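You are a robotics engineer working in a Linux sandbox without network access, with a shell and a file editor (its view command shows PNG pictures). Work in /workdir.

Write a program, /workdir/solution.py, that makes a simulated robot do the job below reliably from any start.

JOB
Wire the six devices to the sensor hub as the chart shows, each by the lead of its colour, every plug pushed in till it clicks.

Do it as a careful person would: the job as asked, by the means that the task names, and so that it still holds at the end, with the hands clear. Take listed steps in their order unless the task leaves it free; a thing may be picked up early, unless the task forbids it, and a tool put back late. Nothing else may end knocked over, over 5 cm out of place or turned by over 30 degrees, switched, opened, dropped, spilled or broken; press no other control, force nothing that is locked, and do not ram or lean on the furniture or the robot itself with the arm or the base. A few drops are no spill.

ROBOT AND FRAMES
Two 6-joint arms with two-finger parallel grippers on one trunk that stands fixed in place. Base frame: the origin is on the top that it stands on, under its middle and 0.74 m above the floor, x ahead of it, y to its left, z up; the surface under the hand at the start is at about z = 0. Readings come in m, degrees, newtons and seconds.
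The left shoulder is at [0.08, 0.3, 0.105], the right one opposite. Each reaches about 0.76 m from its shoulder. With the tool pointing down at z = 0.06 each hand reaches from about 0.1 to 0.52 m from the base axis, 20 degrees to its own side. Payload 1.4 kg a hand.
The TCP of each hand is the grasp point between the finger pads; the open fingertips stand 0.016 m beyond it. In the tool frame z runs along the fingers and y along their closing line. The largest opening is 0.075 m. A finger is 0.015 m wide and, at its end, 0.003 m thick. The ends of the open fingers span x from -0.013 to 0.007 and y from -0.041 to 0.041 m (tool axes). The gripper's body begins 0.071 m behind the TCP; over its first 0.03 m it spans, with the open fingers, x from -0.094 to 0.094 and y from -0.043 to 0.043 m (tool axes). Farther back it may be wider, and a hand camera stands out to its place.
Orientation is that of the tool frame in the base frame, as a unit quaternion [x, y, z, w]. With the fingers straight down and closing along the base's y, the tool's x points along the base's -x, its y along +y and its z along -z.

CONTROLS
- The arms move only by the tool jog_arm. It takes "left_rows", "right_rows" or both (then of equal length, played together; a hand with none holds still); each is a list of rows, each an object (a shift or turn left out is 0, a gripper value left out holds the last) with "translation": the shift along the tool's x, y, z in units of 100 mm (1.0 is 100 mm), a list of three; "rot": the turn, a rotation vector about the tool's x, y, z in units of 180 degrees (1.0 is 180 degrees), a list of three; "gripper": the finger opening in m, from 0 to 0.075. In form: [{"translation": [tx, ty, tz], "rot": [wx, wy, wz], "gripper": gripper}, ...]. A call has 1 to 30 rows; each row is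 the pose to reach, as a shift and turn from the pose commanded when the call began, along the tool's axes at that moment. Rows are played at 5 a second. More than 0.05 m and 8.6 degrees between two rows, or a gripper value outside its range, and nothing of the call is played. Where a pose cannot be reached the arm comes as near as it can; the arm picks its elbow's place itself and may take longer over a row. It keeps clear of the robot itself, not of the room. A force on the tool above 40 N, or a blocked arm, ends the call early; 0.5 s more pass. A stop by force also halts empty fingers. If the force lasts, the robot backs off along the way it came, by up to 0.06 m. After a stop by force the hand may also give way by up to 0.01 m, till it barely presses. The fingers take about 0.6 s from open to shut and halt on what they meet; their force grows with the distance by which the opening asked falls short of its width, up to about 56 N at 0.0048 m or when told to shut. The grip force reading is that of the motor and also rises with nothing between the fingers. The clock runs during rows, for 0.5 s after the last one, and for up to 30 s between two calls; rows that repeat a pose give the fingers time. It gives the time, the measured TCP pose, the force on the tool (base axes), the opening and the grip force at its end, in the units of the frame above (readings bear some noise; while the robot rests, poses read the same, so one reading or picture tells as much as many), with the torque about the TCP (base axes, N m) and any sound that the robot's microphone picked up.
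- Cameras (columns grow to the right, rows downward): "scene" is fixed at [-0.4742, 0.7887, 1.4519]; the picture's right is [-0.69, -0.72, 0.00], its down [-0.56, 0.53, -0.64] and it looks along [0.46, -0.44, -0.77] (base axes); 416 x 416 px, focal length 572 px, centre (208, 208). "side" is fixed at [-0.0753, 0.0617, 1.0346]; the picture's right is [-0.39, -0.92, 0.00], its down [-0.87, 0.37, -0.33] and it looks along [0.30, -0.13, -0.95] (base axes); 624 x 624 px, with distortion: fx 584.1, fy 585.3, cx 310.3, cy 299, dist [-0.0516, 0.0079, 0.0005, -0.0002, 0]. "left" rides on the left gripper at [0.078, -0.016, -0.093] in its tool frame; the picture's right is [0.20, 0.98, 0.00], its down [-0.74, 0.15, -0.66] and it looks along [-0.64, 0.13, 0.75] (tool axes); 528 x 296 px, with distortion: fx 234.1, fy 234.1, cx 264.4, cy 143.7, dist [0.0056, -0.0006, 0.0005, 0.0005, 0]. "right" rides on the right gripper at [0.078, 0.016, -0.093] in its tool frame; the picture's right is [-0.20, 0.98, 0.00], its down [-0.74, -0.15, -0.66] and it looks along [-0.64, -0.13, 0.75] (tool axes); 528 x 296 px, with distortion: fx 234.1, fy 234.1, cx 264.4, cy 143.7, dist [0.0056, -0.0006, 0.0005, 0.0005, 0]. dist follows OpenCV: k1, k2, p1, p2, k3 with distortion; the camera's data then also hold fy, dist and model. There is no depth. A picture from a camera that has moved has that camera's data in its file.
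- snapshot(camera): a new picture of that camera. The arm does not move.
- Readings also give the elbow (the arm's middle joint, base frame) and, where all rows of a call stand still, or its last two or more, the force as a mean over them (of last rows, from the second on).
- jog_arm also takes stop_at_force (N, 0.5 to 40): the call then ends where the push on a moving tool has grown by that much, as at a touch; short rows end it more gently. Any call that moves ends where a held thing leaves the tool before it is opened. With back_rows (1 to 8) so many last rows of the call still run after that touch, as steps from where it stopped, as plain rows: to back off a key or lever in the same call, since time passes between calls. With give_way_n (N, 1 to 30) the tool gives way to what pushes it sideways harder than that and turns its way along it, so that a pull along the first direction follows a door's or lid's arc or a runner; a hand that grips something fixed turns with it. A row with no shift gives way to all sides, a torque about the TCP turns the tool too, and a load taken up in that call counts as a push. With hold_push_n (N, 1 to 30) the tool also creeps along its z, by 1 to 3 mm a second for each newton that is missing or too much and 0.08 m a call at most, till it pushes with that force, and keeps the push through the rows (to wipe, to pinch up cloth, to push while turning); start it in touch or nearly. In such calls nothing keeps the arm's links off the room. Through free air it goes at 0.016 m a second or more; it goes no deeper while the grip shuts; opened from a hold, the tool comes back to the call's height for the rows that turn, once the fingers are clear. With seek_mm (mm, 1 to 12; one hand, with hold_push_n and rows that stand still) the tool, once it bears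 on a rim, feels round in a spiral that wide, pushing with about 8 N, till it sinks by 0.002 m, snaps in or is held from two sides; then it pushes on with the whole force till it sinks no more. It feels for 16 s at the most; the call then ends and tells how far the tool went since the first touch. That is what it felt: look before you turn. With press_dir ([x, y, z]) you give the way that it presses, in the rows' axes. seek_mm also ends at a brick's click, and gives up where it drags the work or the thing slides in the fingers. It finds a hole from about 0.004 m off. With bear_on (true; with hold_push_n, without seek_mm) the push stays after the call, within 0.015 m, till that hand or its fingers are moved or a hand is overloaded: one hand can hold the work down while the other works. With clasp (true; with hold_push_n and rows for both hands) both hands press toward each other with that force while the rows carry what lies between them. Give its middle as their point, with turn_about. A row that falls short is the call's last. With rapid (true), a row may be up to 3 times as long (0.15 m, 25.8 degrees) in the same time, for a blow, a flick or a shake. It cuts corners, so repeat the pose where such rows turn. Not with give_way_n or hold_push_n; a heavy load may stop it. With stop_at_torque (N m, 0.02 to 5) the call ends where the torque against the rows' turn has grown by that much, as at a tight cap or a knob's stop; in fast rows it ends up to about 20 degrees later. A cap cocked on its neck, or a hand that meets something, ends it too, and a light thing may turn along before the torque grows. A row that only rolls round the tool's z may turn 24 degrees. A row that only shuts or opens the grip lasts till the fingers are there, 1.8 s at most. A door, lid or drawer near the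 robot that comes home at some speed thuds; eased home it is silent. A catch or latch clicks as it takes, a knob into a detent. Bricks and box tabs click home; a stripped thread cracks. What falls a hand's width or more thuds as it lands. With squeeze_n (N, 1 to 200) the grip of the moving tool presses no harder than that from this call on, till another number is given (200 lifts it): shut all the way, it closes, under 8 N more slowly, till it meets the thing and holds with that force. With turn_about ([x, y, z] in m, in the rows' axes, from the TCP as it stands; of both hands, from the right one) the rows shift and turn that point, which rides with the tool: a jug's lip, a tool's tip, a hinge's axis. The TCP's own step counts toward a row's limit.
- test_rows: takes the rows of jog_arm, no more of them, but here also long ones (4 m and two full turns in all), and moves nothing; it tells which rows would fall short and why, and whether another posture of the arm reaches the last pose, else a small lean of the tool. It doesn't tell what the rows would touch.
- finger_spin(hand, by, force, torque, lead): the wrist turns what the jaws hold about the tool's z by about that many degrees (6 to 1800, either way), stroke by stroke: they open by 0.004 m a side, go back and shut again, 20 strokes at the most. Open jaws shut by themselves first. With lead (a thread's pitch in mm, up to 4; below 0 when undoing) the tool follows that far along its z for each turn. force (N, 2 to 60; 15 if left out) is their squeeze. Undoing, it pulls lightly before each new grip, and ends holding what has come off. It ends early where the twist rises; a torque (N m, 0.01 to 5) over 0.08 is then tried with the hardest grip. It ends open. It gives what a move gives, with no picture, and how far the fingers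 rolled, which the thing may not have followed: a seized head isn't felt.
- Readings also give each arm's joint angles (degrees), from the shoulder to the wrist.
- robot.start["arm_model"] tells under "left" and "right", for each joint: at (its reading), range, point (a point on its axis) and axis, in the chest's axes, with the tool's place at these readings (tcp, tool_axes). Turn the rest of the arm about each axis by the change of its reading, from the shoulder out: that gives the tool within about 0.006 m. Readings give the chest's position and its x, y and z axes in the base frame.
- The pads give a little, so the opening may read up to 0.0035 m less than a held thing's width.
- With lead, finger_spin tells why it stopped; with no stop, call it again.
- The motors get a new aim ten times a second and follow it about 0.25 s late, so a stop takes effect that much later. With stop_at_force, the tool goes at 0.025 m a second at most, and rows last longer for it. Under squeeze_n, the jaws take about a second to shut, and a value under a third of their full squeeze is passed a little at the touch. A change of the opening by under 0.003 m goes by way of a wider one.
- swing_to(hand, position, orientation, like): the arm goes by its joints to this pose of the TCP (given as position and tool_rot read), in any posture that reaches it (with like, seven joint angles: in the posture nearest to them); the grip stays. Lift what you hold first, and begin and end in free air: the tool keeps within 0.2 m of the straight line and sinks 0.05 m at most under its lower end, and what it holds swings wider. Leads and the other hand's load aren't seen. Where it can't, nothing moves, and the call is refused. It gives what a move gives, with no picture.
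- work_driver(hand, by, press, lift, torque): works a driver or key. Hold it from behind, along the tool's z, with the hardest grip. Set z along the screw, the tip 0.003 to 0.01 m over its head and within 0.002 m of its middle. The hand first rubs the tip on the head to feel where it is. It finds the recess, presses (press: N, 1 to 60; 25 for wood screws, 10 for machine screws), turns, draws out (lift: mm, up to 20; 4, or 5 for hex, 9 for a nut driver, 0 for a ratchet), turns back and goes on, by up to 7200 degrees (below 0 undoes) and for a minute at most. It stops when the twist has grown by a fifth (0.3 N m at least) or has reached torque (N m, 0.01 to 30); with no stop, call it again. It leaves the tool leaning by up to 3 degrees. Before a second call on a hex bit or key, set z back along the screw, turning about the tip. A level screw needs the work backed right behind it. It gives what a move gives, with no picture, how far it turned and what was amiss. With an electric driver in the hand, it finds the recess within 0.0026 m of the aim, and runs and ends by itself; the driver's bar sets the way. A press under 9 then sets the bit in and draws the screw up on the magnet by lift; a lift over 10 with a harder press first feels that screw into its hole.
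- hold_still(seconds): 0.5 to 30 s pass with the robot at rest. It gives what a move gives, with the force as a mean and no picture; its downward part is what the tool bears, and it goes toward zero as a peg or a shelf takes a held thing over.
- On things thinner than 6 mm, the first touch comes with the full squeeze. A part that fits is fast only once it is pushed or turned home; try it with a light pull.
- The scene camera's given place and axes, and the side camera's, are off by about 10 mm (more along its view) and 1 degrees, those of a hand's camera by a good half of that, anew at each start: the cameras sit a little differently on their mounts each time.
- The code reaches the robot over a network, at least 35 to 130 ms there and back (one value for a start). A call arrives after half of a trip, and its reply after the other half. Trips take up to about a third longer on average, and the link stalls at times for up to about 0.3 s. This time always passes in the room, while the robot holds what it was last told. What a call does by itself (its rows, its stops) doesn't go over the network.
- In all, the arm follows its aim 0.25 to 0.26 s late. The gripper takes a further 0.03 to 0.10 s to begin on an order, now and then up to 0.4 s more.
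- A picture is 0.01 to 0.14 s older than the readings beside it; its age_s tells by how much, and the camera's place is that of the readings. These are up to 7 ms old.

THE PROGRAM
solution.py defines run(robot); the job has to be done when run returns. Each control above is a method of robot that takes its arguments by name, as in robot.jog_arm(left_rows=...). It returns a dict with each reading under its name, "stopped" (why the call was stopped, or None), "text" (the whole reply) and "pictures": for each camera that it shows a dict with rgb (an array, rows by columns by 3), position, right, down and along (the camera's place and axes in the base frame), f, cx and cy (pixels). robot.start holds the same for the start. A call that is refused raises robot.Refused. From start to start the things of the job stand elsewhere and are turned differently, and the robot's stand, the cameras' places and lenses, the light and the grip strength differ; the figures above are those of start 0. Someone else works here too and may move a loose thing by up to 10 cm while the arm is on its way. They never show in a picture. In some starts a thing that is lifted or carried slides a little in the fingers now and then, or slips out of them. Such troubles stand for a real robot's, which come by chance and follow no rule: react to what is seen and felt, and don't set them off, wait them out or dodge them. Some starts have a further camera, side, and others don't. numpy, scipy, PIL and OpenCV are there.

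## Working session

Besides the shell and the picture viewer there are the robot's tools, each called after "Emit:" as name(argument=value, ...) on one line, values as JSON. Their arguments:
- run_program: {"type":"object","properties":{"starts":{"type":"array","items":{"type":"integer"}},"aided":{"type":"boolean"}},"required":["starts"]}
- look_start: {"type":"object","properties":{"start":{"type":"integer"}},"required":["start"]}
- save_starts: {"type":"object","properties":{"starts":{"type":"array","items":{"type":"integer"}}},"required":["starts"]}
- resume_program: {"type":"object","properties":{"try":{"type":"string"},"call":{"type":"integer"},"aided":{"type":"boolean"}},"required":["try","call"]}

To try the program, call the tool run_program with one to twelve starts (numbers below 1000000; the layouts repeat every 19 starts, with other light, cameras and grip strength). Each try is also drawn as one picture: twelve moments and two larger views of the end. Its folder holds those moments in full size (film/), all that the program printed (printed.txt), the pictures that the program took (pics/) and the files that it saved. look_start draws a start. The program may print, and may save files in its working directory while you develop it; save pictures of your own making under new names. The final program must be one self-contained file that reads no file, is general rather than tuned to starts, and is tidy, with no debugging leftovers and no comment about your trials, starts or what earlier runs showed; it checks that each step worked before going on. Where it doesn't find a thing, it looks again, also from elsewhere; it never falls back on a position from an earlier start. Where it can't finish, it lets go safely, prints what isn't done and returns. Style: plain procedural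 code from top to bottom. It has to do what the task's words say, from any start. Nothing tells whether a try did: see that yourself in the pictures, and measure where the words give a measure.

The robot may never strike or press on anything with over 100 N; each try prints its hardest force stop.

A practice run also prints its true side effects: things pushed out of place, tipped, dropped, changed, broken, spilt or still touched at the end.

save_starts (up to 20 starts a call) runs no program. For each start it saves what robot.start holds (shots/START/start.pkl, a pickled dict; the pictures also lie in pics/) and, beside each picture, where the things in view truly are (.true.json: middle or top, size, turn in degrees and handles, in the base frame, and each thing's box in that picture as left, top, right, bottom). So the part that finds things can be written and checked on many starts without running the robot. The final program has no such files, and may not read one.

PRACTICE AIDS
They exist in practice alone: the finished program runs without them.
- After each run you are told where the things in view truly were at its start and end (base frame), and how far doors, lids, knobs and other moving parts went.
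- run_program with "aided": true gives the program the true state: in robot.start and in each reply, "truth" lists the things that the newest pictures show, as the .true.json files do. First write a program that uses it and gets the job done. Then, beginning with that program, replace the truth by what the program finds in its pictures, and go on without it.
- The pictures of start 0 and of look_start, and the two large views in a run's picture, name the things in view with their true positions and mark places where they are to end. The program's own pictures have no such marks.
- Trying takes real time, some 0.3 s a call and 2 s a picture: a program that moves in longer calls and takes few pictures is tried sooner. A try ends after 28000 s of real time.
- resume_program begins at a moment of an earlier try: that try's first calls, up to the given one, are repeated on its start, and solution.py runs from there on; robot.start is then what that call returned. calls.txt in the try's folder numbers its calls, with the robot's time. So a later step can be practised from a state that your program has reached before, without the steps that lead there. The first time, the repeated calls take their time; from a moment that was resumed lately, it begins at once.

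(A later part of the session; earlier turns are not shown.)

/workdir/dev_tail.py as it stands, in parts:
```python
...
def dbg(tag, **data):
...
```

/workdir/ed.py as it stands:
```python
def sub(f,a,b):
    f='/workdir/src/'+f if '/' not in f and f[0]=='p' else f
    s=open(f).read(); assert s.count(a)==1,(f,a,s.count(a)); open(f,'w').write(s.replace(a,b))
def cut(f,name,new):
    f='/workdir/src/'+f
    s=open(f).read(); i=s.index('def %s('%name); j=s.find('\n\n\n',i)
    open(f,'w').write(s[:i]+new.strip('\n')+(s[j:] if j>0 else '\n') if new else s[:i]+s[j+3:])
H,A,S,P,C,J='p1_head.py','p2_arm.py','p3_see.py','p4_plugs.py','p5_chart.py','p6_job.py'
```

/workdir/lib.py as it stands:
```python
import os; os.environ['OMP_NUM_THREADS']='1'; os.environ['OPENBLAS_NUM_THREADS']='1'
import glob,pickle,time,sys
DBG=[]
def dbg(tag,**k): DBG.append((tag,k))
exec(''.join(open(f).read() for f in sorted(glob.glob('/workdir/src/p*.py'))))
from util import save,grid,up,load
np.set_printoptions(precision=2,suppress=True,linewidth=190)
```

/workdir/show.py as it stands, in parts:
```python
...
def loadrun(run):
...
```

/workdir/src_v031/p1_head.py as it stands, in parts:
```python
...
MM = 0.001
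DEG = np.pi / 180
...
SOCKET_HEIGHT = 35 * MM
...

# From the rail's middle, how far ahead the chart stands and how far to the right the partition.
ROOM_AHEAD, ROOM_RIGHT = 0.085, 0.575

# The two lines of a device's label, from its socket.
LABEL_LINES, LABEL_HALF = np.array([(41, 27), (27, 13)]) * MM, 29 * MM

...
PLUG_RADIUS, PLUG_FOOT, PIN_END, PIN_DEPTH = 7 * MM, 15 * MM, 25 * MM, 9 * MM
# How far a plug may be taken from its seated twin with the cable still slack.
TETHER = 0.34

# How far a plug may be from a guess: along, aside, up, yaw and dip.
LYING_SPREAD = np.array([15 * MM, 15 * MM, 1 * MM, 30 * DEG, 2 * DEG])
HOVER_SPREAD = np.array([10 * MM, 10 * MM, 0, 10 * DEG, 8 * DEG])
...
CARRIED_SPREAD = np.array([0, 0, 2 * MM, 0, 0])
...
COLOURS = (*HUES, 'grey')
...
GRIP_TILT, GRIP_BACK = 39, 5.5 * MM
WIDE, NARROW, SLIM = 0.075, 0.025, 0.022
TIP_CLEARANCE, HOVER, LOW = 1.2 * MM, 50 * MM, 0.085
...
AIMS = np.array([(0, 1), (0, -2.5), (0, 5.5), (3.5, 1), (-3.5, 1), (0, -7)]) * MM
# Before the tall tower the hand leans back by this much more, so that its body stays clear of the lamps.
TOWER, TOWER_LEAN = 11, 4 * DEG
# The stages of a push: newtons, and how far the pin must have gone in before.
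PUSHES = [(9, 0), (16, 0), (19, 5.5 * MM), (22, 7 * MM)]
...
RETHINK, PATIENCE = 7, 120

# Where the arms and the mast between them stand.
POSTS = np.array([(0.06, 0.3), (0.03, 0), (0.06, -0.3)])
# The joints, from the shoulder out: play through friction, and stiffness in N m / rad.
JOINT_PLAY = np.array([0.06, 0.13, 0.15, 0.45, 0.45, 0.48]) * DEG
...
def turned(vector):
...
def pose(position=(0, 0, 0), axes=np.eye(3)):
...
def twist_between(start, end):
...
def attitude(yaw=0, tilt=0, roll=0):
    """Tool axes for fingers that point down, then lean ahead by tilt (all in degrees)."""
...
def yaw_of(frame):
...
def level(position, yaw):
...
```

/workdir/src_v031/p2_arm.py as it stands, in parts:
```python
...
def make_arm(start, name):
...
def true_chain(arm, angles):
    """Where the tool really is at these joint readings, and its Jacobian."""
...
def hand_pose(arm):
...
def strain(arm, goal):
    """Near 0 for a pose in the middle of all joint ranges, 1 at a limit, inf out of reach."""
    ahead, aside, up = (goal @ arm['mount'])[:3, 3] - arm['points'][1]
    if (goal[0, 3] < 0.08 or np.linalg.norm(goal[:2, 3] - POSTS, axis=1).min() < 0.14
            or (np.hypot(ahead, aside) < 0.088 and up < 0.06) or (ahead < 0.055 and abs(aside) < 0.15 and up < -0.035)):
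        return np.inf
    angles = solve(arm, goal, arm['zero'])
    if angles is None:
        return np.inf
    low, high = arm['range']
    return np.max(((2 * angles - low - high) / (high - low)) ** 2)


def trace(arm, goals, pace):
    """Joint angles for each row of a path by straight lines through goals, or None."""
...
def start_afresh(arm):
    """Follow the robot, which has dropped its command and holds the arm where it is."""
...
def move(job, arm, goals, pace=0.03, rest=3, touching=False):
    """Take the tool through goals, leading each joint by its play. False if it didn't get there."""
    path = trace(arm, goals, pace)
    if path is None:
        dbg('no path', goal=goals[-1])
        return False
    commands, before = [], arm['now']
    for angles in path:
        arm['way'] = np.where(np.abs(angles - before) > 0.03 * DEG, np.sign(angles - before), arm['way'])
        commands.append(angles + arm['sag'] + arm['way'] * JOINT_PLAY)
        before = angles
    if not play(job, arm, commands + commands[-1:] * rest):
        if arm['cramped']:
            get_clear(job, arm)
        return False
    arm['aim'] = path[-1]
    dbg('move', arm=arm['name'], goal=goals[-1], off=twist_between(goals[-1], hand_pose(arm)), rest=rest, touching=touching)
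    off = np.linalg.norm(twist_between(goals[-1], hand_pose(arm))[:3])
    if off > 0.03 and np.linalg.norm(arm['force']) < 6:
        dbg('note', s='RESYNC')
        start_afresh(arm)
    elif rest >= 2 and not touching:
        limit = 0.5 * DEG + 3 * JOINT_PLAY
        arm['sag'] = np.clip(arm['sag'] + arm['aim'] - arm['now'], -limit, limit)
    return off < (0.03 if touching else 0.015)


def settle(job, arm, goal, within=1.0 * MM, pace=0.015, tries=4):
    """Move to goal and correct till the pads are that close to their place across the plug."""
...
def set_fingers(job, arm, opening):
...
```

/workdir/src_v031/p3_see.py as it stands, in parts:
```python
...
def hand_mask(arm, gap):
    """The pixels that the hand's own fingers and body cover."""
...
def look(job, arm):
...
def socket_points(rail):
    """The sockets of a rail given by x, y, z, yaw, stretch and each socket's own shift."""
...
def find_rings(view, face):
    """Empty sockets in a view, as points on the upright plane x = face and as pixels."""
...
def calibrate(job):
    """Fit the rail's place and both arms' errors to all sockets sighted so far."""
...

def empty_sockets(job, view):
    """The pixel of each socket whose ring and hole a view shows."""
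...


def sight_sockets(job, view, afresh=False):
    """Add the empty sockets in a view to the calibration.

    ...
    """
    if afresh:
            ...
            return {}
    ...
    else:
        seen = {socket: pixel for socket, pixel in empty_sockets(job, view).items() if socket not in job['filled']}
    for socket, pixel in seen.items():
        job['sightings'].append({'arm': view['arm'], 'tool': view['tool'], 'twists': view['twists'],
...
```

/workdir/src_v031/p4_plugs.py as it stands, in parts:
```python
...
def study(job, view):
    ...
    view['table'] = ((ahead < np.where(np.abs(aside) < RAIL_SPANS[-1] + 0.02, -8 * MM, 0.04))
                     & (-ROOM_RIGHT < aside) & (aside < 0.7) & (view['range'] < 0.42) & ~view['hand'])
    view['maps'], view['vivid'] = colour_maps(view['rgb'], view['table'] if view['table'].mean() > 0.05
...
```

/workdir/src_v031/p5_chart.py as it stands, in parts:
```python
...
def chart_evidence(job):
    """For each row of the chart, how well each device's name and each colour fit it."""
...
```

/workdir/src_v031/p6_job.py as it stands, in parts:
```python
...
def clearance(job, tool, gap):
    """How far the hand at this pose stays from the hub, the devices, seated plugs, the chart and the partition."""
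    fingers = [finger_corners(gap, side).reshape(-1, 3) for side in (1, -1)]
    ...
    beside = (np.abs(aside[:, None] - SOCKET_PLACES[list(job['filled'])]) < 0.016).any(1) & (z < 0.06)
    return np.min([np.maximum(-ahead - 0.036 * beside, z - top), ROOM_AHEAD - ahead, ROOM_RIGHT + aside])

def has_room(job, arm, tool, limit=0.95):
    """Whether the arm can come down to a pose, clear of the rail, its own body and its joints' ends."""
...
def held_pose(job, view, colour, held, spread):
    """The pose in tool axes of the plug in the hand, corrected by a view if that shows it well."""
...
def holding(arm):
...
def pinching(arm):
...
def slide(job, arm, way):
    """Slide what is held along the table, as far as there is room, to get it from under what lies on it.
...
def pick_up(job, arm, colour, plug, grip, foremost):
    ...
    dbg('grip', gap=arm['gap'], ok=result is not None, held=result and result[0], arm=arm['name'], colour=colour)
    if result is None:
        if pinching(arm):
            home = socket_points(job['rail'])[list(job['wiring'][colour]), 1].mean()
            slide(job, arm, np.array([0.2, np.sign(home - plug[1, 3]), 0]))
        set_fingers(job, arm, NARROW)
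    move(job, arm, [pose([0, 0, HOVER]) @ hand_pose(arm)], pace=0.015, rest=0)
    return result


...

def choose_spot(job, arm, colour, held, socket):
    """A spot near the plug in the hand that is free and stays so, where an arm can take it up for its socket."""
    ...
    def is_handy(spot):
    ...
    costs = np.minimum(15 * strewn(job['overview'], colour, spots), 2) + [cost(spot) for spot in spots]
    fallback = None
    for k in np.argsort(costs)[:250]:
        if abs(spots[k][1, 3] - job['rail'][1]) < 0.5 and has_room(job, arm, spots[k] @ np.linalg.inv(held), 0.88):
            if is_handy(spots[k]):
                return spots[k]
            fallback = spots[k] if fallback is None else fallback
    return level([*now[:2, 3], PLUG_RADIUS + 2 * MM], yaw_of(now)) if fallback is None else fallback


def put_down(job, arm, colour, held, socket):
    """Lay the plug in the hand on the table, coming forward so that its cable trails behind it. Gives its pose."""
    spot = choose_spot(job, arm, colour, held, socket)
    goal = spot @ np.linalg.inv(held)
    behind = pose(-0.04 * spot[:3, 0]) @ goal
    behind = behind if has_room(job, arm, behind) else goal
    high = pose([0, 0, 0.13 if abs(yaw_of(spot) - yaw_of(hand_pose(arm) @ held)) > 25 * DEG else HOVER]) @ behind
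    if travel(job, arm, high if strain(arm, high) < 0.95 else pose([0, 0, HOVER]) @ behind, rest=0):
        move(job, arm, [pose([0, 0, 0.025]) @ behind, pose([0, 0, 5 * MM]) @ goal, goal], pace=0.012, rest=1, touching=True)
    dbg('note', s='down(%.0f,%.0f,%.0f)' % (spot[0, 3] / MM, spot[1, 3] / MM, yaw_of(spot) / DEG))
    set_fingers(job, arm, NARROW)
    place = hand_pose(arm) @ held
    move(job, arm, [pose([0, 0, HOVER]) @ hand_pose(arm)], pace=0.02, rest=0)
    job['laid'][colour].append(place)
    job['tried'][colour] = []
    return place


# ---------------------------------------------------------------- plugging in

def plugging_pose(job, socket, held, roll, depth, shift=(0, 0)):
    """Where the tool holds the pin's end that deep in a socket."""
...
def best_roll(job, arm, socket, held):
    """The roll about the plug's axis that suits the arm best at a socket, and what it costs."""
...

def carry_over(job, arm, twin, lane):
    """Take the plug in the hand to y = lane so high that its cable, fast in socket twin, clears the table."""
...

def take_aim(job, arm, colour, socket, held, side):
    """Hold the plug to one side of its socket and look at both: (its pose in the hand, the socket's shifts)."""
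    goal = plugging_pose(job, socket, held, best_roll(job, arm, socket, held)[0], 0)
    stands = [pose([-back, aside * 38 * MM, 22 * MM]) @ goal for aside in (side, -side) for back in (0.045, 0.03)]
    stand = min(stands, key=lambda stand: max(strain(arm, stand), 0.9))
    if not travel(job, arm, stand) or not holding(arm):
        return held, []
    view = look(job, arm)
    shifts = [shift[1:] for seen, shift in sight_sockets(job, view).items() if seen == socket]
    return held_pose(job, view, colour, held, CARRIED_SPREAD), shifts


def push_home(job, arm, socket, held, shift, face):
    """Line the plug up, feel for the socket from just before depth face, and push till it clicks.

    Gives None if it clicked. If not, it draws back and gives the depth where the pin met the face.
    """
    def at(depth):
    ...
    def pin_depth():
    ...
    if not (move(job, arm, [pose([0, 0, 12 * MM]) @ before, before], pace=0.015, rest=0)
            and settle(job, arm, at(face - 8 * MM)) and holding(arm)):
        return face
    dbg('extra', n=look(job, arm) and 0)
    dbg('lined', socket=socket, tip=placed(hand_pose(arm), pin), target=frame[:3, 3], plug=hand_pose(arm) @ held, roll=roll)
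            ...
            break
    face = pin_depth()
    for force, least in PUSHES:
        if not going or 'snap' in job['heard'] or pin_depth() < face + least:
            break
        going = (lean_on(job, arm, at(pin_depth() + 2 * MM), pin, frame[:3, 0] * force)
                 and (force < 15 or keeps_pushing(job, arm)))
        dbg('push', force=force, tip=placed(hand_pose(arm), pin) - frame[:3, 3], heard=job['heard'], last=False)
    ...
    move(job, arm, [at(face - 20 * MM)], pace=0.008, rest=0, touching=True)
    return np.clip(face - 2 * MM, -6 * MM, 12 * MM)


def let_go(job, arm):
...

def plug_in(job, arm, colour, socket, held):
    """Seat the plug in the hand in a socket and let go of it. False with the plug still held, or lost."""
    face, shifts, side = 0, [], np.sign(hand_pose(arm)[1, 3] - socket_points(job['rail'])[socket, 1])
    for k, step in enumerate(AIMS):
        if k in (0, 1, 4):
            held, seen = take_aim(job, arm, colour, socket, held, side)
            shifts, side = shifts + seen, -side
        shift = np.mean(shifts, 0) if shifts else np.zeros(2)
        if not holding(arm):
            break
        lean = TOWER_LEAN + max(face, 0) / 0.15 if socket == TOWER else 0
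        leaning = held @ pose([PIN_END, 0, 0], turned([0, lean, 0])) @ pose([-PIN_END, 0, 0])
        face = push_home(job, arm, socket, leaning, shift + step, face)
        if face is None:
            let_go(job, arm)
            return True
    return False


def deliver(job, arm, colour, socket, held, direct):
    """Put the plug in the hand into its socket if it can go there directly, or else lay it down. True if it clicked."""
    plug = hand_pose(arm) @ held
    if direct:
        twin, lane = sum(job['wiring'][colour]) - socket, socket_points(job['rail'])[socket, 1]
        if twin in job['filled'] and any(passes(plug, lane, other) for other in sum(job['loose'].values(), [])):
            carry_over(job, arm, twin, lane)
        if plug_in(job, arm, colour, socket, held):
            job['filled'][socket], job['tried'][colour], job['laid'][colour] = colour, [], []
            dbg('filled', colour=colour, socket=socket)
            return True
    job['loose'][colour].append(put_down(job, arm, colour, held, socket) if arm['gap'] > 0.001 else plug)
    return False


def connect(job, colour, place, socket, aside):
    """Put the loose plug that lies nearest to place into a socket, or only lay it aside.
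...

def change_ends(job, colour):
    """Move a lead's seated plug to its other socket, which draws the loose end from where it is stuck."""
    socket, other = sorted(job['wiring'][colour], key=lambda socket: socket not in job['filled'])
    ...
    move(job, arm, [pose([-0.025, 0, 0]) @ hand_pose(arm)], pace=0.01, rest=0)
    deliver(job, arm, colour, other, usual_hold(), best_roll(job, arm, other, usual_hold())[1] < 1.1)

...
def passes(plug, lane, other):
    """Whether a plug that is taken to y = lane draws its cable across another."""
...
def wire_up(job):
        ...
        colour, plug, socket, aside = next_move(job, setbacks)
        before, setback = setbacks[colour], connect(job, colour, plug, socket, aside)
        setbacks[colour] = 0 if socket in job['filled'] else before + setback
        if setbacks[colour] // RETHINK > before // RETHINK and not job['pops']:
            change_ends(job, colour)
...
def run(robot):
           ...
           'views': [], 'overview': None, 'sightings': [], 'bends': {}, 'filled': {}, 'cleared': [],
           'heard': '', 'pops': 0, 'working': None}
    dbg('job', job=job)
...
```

```bash
cd /workdir; cat > e6.py <<'E'
from ed import *
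# survey association
cut(S,'empty_sockets','''
def empty_sockets(job, view, leeway=0):
    """The pixel of each socket whose ring and hole a view shows. Several rings alike may be off by up to leeway."""
    def worth(shift):
        matches = np.exp(-(np.linalg.norm(offsets - shift, axis=2) / 0.01) ** 2).max(0).sum()
        return matches - shift.any() - np.linalg.norm(shift) / 0.04

    points, pixels = find_rings(view, job['rail'][0])
    if len(points) == 0:
        return {}
    offsets = points[:, None] - socket_points(job['rail'])
    shifts = [np.zeros(3), *offsets[np.linalg.norm(offsets, axis=2) < leeway]]
    distances = np.linalg.norm(offsets - max(shifts, key=worth), axis=2)
    return {socket: pixels[distances[:, socket].argmin()] for socket in np.nonzero(distances.min(0) < 0.014)[0]}
''')
sub(S,'''        seen = {socket: pixel for socket, pixel in empty_sockets(job, view).items() if socket not in job['filled']}
''','''        seen = empty_sockets(job, view, 0.045 if job['wiring'] is None else 0)
        seen = {socket: pixel for socket, pixel in seen.items() if socket not in job['filled']}
''')
sub(J,"""           'heard': '', 'pops': 0, 'working': None}""","""           'tugs': dict.fromkeys(COLOURS, 0), 'wiring': None, 'heard': '', 'pops': 0, 'working': None}""")
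# desync
sub(A,'''    if off > 0.03 and np.linalg.norm(arm['force']) < 6:
        dbg('note', s='RESYNC')
        start_afresh(arm)
    elif rest >= 2 and not touching:
        limit = 0.5 * DEG + 3 * JOINT_PLAY
        arm['sag'] = np.clip(arm['sag'] + arm['aim'] - arm['now'], -limit, limit)
''','''    unloaded = np.linalg.norm(arm['force']) < 6
    if off > 0.03 and unloaded:
        dbg('note', s='RESYNC')
        start_afresh(arm)
    elif rest >= 2 and not touching:
        # What is more than sag comes from the robot having changed its command unannounced.
        short, limit = arm['sag'] + arm['aim'] - arm['now'], 0.5 * DEG + 3 * JOINT_PLAY
        arm['sag'] = np.clip(short, -limit, limit)
        arm['command'] = arm['command'] - unloaded * (short - arm['sag'])
''')
cut(A,'travel','''
def route(job, arm, goal):
    """Poses that lead to goal by way of the free air above the leads and before the rail."""
    def aloft(frame):
        x, y, z = frame[:3, 3]
        return pose([min(x, job['rail'][0] - 0.06), y, max(z, LOW)], frame[:3, :3])

    start = true_chain(arm, arm['aim'])[0]
    twist = twist_between(start, goal)
    if np.linalg.norm(twist[:3]) < 0.05 and np.linalg.norm(twist[3:]) < 12 * DEG:
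        return [goal]
    goals = [aloft(start), aloft(goal), goal]
    if trace(arm, goals, 0.03) is None:
        goals.insert(1, pose([0.32, arm['side'] * 0.22, 0.15], attitude(tilt=25)))
    return goals


def travel(job, arm, goal, pace=0.03, rest=3):
    return move(job, arm, route(job, arm, goal), pace, rest)


def carry(job, arm, colour, goals):
    """Take the plug in the hand through goals step by step, feeling whether its cable holds the soft wrist back.

    If it does, the hand goes back the way it came. Each such tug makes it bear a little more the next time.
    """
    steps = [true_chain(arm, angles)[0] for angles in [arm['aim'], *(trace(arm, goals, 0.02) or [])]]
    usual = np.clip((steps[0] - hand_pose(arm))[:3, 3], -0.012, 0.012)
    for k, step in enumerate(steps[1:], 1):
        move(job, arm, [step], rest=0, touching=True)
        lag = (step - hand_pose(arm))[:3, 3]
        dbg('lag', k=k, lag=lag, usual=usual, at=step[:3, 3])
        if min(np.linalg.norm(lag), np.linalg.norm(lag - usual)) > TUG * (1 + job['tugs'][colour] / 3):
            dbg('note', s='TUG%d/%d' % (k, len(steps) - 1))
            job['tugs'][colour] += 1
            move(job, arm, steps[k - 1::-1], rest=0, touching=True)
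            return False
    return len(steps) > 1
''')
sub(H,'''TETHER = 0.34
''','''TETHER = 0.34
# How far the hand lags once a cable pulls on it, and how far apart a lead's ends are taken to draw it out.
TUG, STRETCH = 0.011, 0.58
''')
# mast
sub(A,'''np.linalg.norm(goal[:2, 3] - POSTS, axis=1).min() < 0.14
''','''np.linalg.norm(goal[:2, 3] - arm['points'][0, :2]) < 0.14
''')
sub(H,'''# Where the arms and the mast between them stand.
POSTS = np.array([(0.06, 0.3), (0.03, 0), (0.06, -0.3)])
''','')
sub(H,'''# From the rail's middle, how far ahead the chart stands and how far to the right the partition.
ROOM_AHEAD, ROOM_RIGHT = 0.085, 0.575
''','''# From the rail's middle, how far ahead the chart stands and how far to the right the partition.
ROOM_AHEAD, ROOM_RIGHT = 0.085, 0.575
# How far the hand keeps from the camera mast, which stands at the origin.
MAST_RADIUS = 0.08
''')
sub(J,'''    """How far the hand at this pose stays from the hub, the devices, seated plugs, the chart and the partition."""''','''    """How far the hand at this pose stays from the hub, the devices, seated plugs and what stands round the table."""''')
sub(J,'''    return np.min([np.maximum(-ahead - 0.036 * beside, z - top), ROOM_AHEAD - ahead, ROOM_RIGHT + aside])''','''    return np.min([np.maximum(-ahead - 0.036 * beside, z - top), ROOM_AHEAD - ahead, ROOM_RIGHT + aside,
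                   np.hypot(*points[:, :2].T) - MAST_RADIUS])''')
sub(P,'''                     & (-ROOM_RIGHT < aside) & (aside < 0.7) & (view['range'] < 0.42) & ~view['hand'])''','''                     & (view['ground'][..., 0] > 0.1) & (-ROOM_RIGHT < aside) & (aside < 0.7)
                     & (view['range'] < 0.42) & ~view['hand'])''')
# guarded carries
sub(J,'''    if result is None:
        if pinching(arm):
            home = socket_points(job['rail'])[list(job['wiring'][colour]), 1].mean()
            slide(job, arm, np.array([0.2, np.sign(home - plug[1, 3]), 0]))
        set_fingers(job, arm, NARROW)
    move(job, arm, [pose([0, 0, HOVER]) @ hand_pose(arm)], pace=0.015, rest=0)
    return result
''','''    if result is not None and carry(job, arm, colour, [pose([0, 0, HOVER]) @ hand_pose(arm)]):
        return result
    if pinching(arm):
        home = socket_points(job['rail'])[list(job['wiring'][colour]), 1].mean()
        slide(job, arm, np.array([0.2, np.sign(home - plug[1, 3]), 0]))
    set_fingers(job, arm, NARROW)
    move(job, arm, [pose([0, 0, HOVER]) @ hand_pose(arm)], pace=0.015, rest=0)
    return None
''')
sub(J,'''    fallback = None
    for k in np.argsort(costs)[:250]:
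        if abs(spots[k][1, 3] - job['rail'][1]) < 0.5 and has_room(job, arm, spots[k] @ np.linalg.inv(held), 0.88):
            if is_handy(spots[k]):
                return spots[k]
            fallback = spots[k] if fallback is None else fallback
    return level([*now[:2, 3], PLUG_RADIUS + 2 * MM], yaw_of(now)) if fallback is None else fallback
''','''    fallback = None
    for k in np.argsort(costs)[:250]:
        if abs(spots[k][1, 3] - job['rail'][1]) < 0.5 and has_room(job, arm, spots[k] @ np.linalg.inv(held), 0.88):
            if is_handy(spots[k]):
                return spots[k]
            fallback = spots[k] if fallback is None else fallback
    return spot_below(job, arm, held) if fallback is None else fallback
''')
sub(J,'''def choose_spot(''','''def spot_below(job, arm, held):
    """The spot on the table below the plug in the hand, or as little farther from the rail as leaves room."""
    now = hand_pose(arm) @ held
    spots = [level([now[0, 3] - back, now[1, 3], PLUG_RADIUS + 2 * MM], yaw_of(now)) for back in np.arange(0, 0.1, 0.01)]
    return max(spots, key=lambda spot: min(clearance(job, spot @ np.linalg.inv(held), NARROW), 3 * MM))


def choose_spot(''')
cut(J,'put_down','''
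def put_down(job, arm, colour, held, socket):
    """Lay the plug in the hand on the table, coming forward so that its cable trails behind it. Gives its pose."""
    spot = choose_spot(job, arm, colour, held, socket)
    goal = spot @ np.linalg.inv(held)
    behind = pose(-0.04 * spot[:3, 0]) @ goal
    behind = behind if has_room(job, arm, behind) else goal
    high = pose([0, 0, 0.13 if abs(yaw_of(spot) - yaw_of(hand_pose(arm) @ held)) > 25 * DEG else HOVER]) @ behind
    high = high if strain(arm, high) < 0.95 else pose([0, 0, HOVER]) @ behind
    if not carry(job, arm, colour, [*route(job, arm, high), pose([0, 0, 0.025]) @ behind, pose([0, 0, 5 * MM]) @ goal]):
        goal = spot_below(job, arm, held) @ np.linalg.inv(held)
        move(job, arm, [pose([0, 0, 0.03]) @ goal], pace=0.012, rest=0, touching=True)
    move(job, arm, [goal], pace=0.012, rest=1, touching=True)
    dbg('note', s='down(%.0f,%.0f,%.0f,%.0f)' % (*(hand_pose(arm) @ held)[:3, 3] / MM, yaw_of(spot) / DEG))
    set_fingers(job, arm, NARROW)
    place = hand_pose(arm) @ held
    move(job, arm, [pose([0, 0, HOVER]) @ hand_pose(arm)], pace=0.02, rest=0)
    job['laid'][colour].append(place)
    job['tried'][colour] = []
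    return place
''')
cut(J,'carry_over','''
def arch(job, arm, twin, lane):
    """Poses that take the plug in the hand to y = lane so high that its cable, fast in socket twin, is off the table."""
    start, anchor = hand_pose(arm)[:3, 3], socket_points(job['rail'])[twin] + [-0.02, 0, 0.01]
    goals = [pose(start + [0, 0, 0.05], hand_pose(arm)[:3, :3])]
    for y, rise in ((start[1], 72), ((start[1] + lane) / 2, 80), (lane, 72), (lane, 45), (lane, 20)):
        reach = np.sqrt(max(TETHER ** 2 - (y - anchor[1]) ** 2, 0.12 ** 2))
        place = [anchor[0] - min(reach * np.cos(rise * DEG), 0.18), y, anchor[2] + reach * np.sin(rise * DEG)]
        goal = pose(place, attitude(tilt=GRIP_TILT + 130 * max(place[2] - 0.1, 0)))
        if strain(arm, goal) < 0.8:
            goals.append(goal)
    dbg('note', s='arch%d' % len(goals))
    return goals
''')
cut(J,'take_aim','''
def take_aim(job, arm, colour, socket, held, side):
    """Hold the plug to one side of its socket and look at both.

    Gives (its pose in the hand, the socket's shifts), or None if it can't be brought there.
    """
    goal = plugging_pose(job, socket, held, best_roll(job, arm, socket, held)[0], 0)
    stands = [pose([-back, aside * 38 * MM, 22 * MM]) @ goal for aside in (side, -side) for back in (0.045, 0.03)]
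    stand = min(stands, key=lambda stand: max(strain(arm, stand), 0.9))
    if not carry(job, arm, colour, route(job, arm, stand)) or not holding(arm):
        return None
    move(job, arm, [stand], rest=2)
    view = look(job, arm)
    shifts = [shift[1:] for seen, shift in sight_sockets(job, view).items() if seen == socket]
    return held_pose(job, view, colour, held, CARRIED_SPREAD), shifts
''')
sub(J,'''    Gives None if it clicked. If not, it draws back and gives the depth where the pin met the face.
''','''    Gives None if it clicked. If not, it draws back and gives (the depth where the pin met the face, whether it jammed).
''')
sub(J,'''            and settle(job, arm, at(face - 8 * MM)) and holding(arm)):
        return face
''','''            and settle(job, arm, at(face - 8 * MM)) and holding(arm)):
        return face, False
''')
sub(J,'''    face = pin_depth()
    for force''','''    face, jammed = pin_depth(), False
    for force''')
sub(J,'''            break
        going = (lean_on''','''            break
        jammed = least > 0
        going = (lean_on''')
sub(J,'''    return np.clip(face - 2 * MM, -6 * MM, 12 * MM)
''','''    return np.clip(face - 2 * MM, -6 * MM, 12 * MM), jammed or not going
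''')
cut(J,'plug_in','''
def plug_in(job, arm, colour, socket, held):
    """Seat the plug in the hand in a socket and let go of it. False with the plug still held, or lost.

    A miss is tried again at the next aim, a jam at the same one with the hand leaning back, clear of the device.
    """
    aims, leans = list(AIMS), list(LEANS)
    face, shifts, side = 0, [], np.sign(hand_pose(arm)[1, 3] - socket_points(job['rail'])[socket, 1])
    for attempt in range(len(AIMS)):
        if attempt in (0, 1, 4):
            sighted = take_aim(job, arm, colour, socket, held, side)
            if sighted is None:
                break
            held, shifts, side = sighted[0], shifts + sighted[1], -side
        if not holding(arm):
            break
        leaning = held @ pose([PIN_END, 0, 0], turned([0, leans[0], 0])) @ pose([-PIN_END, 0, 0])
        outcome = push_home(job, arm, socket, leaning, aims[0] + (np.mean(shifts, 0) if shifts else 0), face)
        if outcome is None:
            let_go(job, arm)
            return True
        face, jammed = outcome
        if jammed and len(leans) == 1:
            break
        (leans if jammed else aims).pop(0)
    return False
''')
sub(H,'''# Before the tall tower the hand leans back by this much more, so that its body stays clear of the lamps.
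TOWER, TOWER_LEAN = 11, 4 * DEG
''','''# How much more the hand leans back, jam by jam.
LEANS = np.array([0, 5, 8]) * DEG
''')
cut(J,'deliver','''
def deliver(job, arm, colour, socket, held, direct):
    """Put the plug in the hand into its socket if it can go there directly, or else lay it down. True if it clicked."""
    plug, tugs = hand_pose(arm) @ held, job['tugs'][colour]
    twin, lane = sum(job['wiring'][colour]) - socket, socket_points(job['rail'])[socket, 1]
    if direct and twin in job['filled'] and any(passes(plug, lane, other) for other in sum(job['loose'].values(), [])):
        carry(job, arm, colour, arch(job, arm, twin, lane))
    if direct and job['tugs'][colour] == tugs and plug_in(job, arm, colour, socket, held):
        job['filled'][socket], job['tried'][colour], job['laid'][colour] = colour, [], []
        dbg('filled', colour=colour, socket=socket)
        return True
    job['loose'][colour].append(put_down(job, arm, colour, held, socket) if arm['gap'] > 0.001 else plug)
    return False
''')
sub(J,'''def change_ends(job, colour):
    """Move a lead's seated plug to its other socket, which draws the loose end from where it is stuck."""''','''def draw_out(job, arm, colour):
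    """Take the plug in the hand so far from its twin that the lead is drawn straight and the twin follows."""
    def cost(goal):
        span, way = (np.linalg.norm((goal - other)[:3, 3]) for other in (job['loose'][colour][0], hand_pose(arm)))
        return abs(span - STRETCH) + 0.2 * way + 0.2 * goal[2, 3] + 0.1 * strain(arm, goal)

    goals = [pose([job['rail'][0] - back, job['rail'][1] + aside, z], attitude(yaw, GRIP_TILT))
             for back in (0.12, 0.2) for aside in np.arange(-0.45, 0.51, 0.05) for z in (0.1, 0.2) for yaw in (-30, 0, 30)]
    goal = min((goal for goal in goals if has_room(job, arm, goal, 0.85)), key=cost, default=hand_pose(arm))
    dbg('note', s='OUT(%.0f,%.0f,%.0f)' % tuple(goal[:3, 3] / MM))
    carry(job, arm, colour, route(job, arm, goal))


def change_ends(job, colour, far):
    """Move a lead's seated plug to its other socket, by a far way if need be, to draw a stuck loose end free."""''')
sub(J,'''    deliver(job, arm, colour, other, usual''','''    if far:
        draw_out(job, arm, colour)
    deliver(job, arm, colour, other, usual''')
sub(J,'''            change_ends(job, colour)
''','''            change_ends(job, colour, setbacks[colour] >= 2 * RETHINK)
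''')
sub(J,'''        before, setback = setbacks[colour], connect(job, colour, plug, socket, aside)
        setbacks[colour] = 0 if socket in job['filled'] else before + setback
''','''        before, tugs = setbacks[colour], job['tugs'][colour]
        setback = max(connect(job, colour, plug, socket, aside), RETHINK / 2 * (job['tugs'][colour] > tugs))
        setbacks[colour] = 0 if socket in job['filled'] else before + setback
''')
E
python3 e6.py; python3 lint.py | grep -v shadows
cat > t14.py <<'E'
from show import *
# replay the survey's association with the present code
out=[]
for d in sorted(glob.glob('runs/031_start*')+glob.glob('runs/028_start2*')):
    run=d[5:]; L,st,end=loadrun(run)
    job={'arms':{n:make_arm(st,n) for n in('left','right')},'rail':np.r_[0.45,0,SOCKET_HEIGHT,np.zeros(14)],'sightings':[],'filled':{},'wiring':None,'views':[]}
    old=[len(x['offsets']) for tag,t,c,x,_ in L if tag=='sockets'][:16]; new=[]; tips=0; first=True
    for tag,t,c,x,_ in L:
        if tag=='tips':
            tips+=1; first=True; arm=job['arms'][x['arm']]; arm['mount']=pose(x['shift'])@arm['mount']; calibrate(job)
            if tips==2: break
        if tag=='look':
            arm=job['arms'][x['arm']]
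            v=dict(arm=arm,rgb=cv2.imdecode(np.frombuffer(x['png'],np.uint8),1),tool=x['tool'],twists=x['twists'],gap=x['gap'],hand=hand_mask(arm,x['gap']))
            n=len(sight_sockets(job,v,afresh=first)); first=first and not n; new.append(n); job['views'].append(v)
    for v in job['views']: v['hand']=hand_mask(v['arm'],v['gap'])
    (dv,a),(cl,b)=map(pairing,chart_evidence(job))
    print(run[2:3]+run[9:],sum(old[:8]),sum(old[8:]),'>',sum(new[:8]),sum(new[8:]),''.join('%x'%n for n in new),(job['rail'][:2]*1e3).round(),round(job['rail'][3]/DEG,1),'%.2f %.2f'%(a,b),''.join(map(str,dv)),flush=True)
E
time python3 t14.py
```

```text
unused top set()
long [782, 1082, 1222, 1296, 1485, 1571]
820 39 39 > 41 41 8745543586555435 [416. -83.] -0.8 0.26 1.00 103254
821 45 42 > 45 42 a665643577756424 [469. -39.] -0.1 0.26 0.99 103254
822 36 42 > 38 41 8464642485755425 [415.  17.] -0.3 0.25 1.00 103254
825 45 46 > 45 46 97755435a6756435 [465.  13.] -0.3 0.23 0.98 103254
827 45 46 > 45 46 a6656435a7746426 [466. -36.] -0.3 0.21 0.99 103254
829 42 47 > 43 47 a655543597756436 [465. -36.] -0.4 0.28 1.00 103254
123 45 42 > 45 43 a765543585656436 [463. -36.] 0.4 0.23 1.00 103254
124 48 44 > 48 44 a775643697555436 [469. -43.] 0.5 0.26 0.91 103254
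126 43 46 > 43 46 96655435a7655436 [467.  11.] -0.0 0.28 0.99 103254
128 44 43 > 44 43 9774643496555436 [470. -91.] 0.9 0.25 1.00 103254
130 44 46 > 44 46 87655436a7655436 [464.  66.] 0.0 0.29 0.99 103254
133 44 46 > 44 46 95755436b7655435 [471.  63.] -0.1 0.27 1.00 103254
134 45 36 > 45 36 a6755426065355435 [461. -41.] 0.4 0.23 1.00 103254
136 45 44 > 46 44 a775543597655426 [470. -40.] 0.4 0.25 0.99 103254
137 34 43 > 34 43 6473541497655425 [469.  10.] 0.1 0.17 1.00 103254
138 41 42 > 42 42 6865643497645425 [422.   7.] 0.1 0.27 1.00 103254
139 20 34 > 46 42 9564574685556436 [417. -85.] -0.8 0.23 1.00 103254
140 42 46 > 42 46 9754643497756435 [467. -38.] 0.2 0.24 0.94 103254
real	2m19.642s
user	2m2.168s
sys	0m1.260s
```

```bash
cd /workdir && ls && wc -l src/*.py
```

```text
a1.py
a2.py
a3.py
a4.py
a5.py
a6.py
al.py
al2.py
al3.py
al4.py
am.py
b2.py
ba1.pkl
ba1.py
ba13.pkl
ba2.pkl
ba2.py
ba3.py
ba6.pkl
ba8.pkl
ba_common.py
bb.sh
br.py
build.py
c1.py
c2.py
c3.py
c4.py
c5.py
c6.py
cal1.pkl
cal13.pkl
cal2.pkl
cal6.pkl
cal8.pkl
det1.pkl
det13.pkl
det2.pkl
det6.pkl
det8.pkl
dev_tail.py
devlib.py
devlib2.py
e1.py
e2.py
e3.py
e4.py
e5.py
e6.py
ed.py
f1.py
f2.py
g1.py
g2.py
g3.py
kin.py
l1.py
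lib.py
lint.py
mv.py
o1.txt
o2.txt
old_p6_v1.txt
pics
q1.py
q2.py
r1.py
r2.py
r3.py
r4.py
runs
s1.py
shots
show.py
solution.py
src
src_v015
src_v022
src_v026
src_v028
src_v031
start0
t1.py
t10.py
t11.py
t12.py
t13.py
t14.py
t2.py
t3.py
t4.py
t5.py
t6.py
t7.pkl
t7.py
t8.py
t9.py
util.py
v
vis.py
vis2.py
x1.py
x2.py
x3.py
x4.py
x5.py
  145 src/p1_head.py
  276 src/p2_arm.py
  238 src/p3_see.py
  155 src/p4_plugs.py
   83 src/p5_chart.py
  786 src/p6_job.py
 1683 total
```

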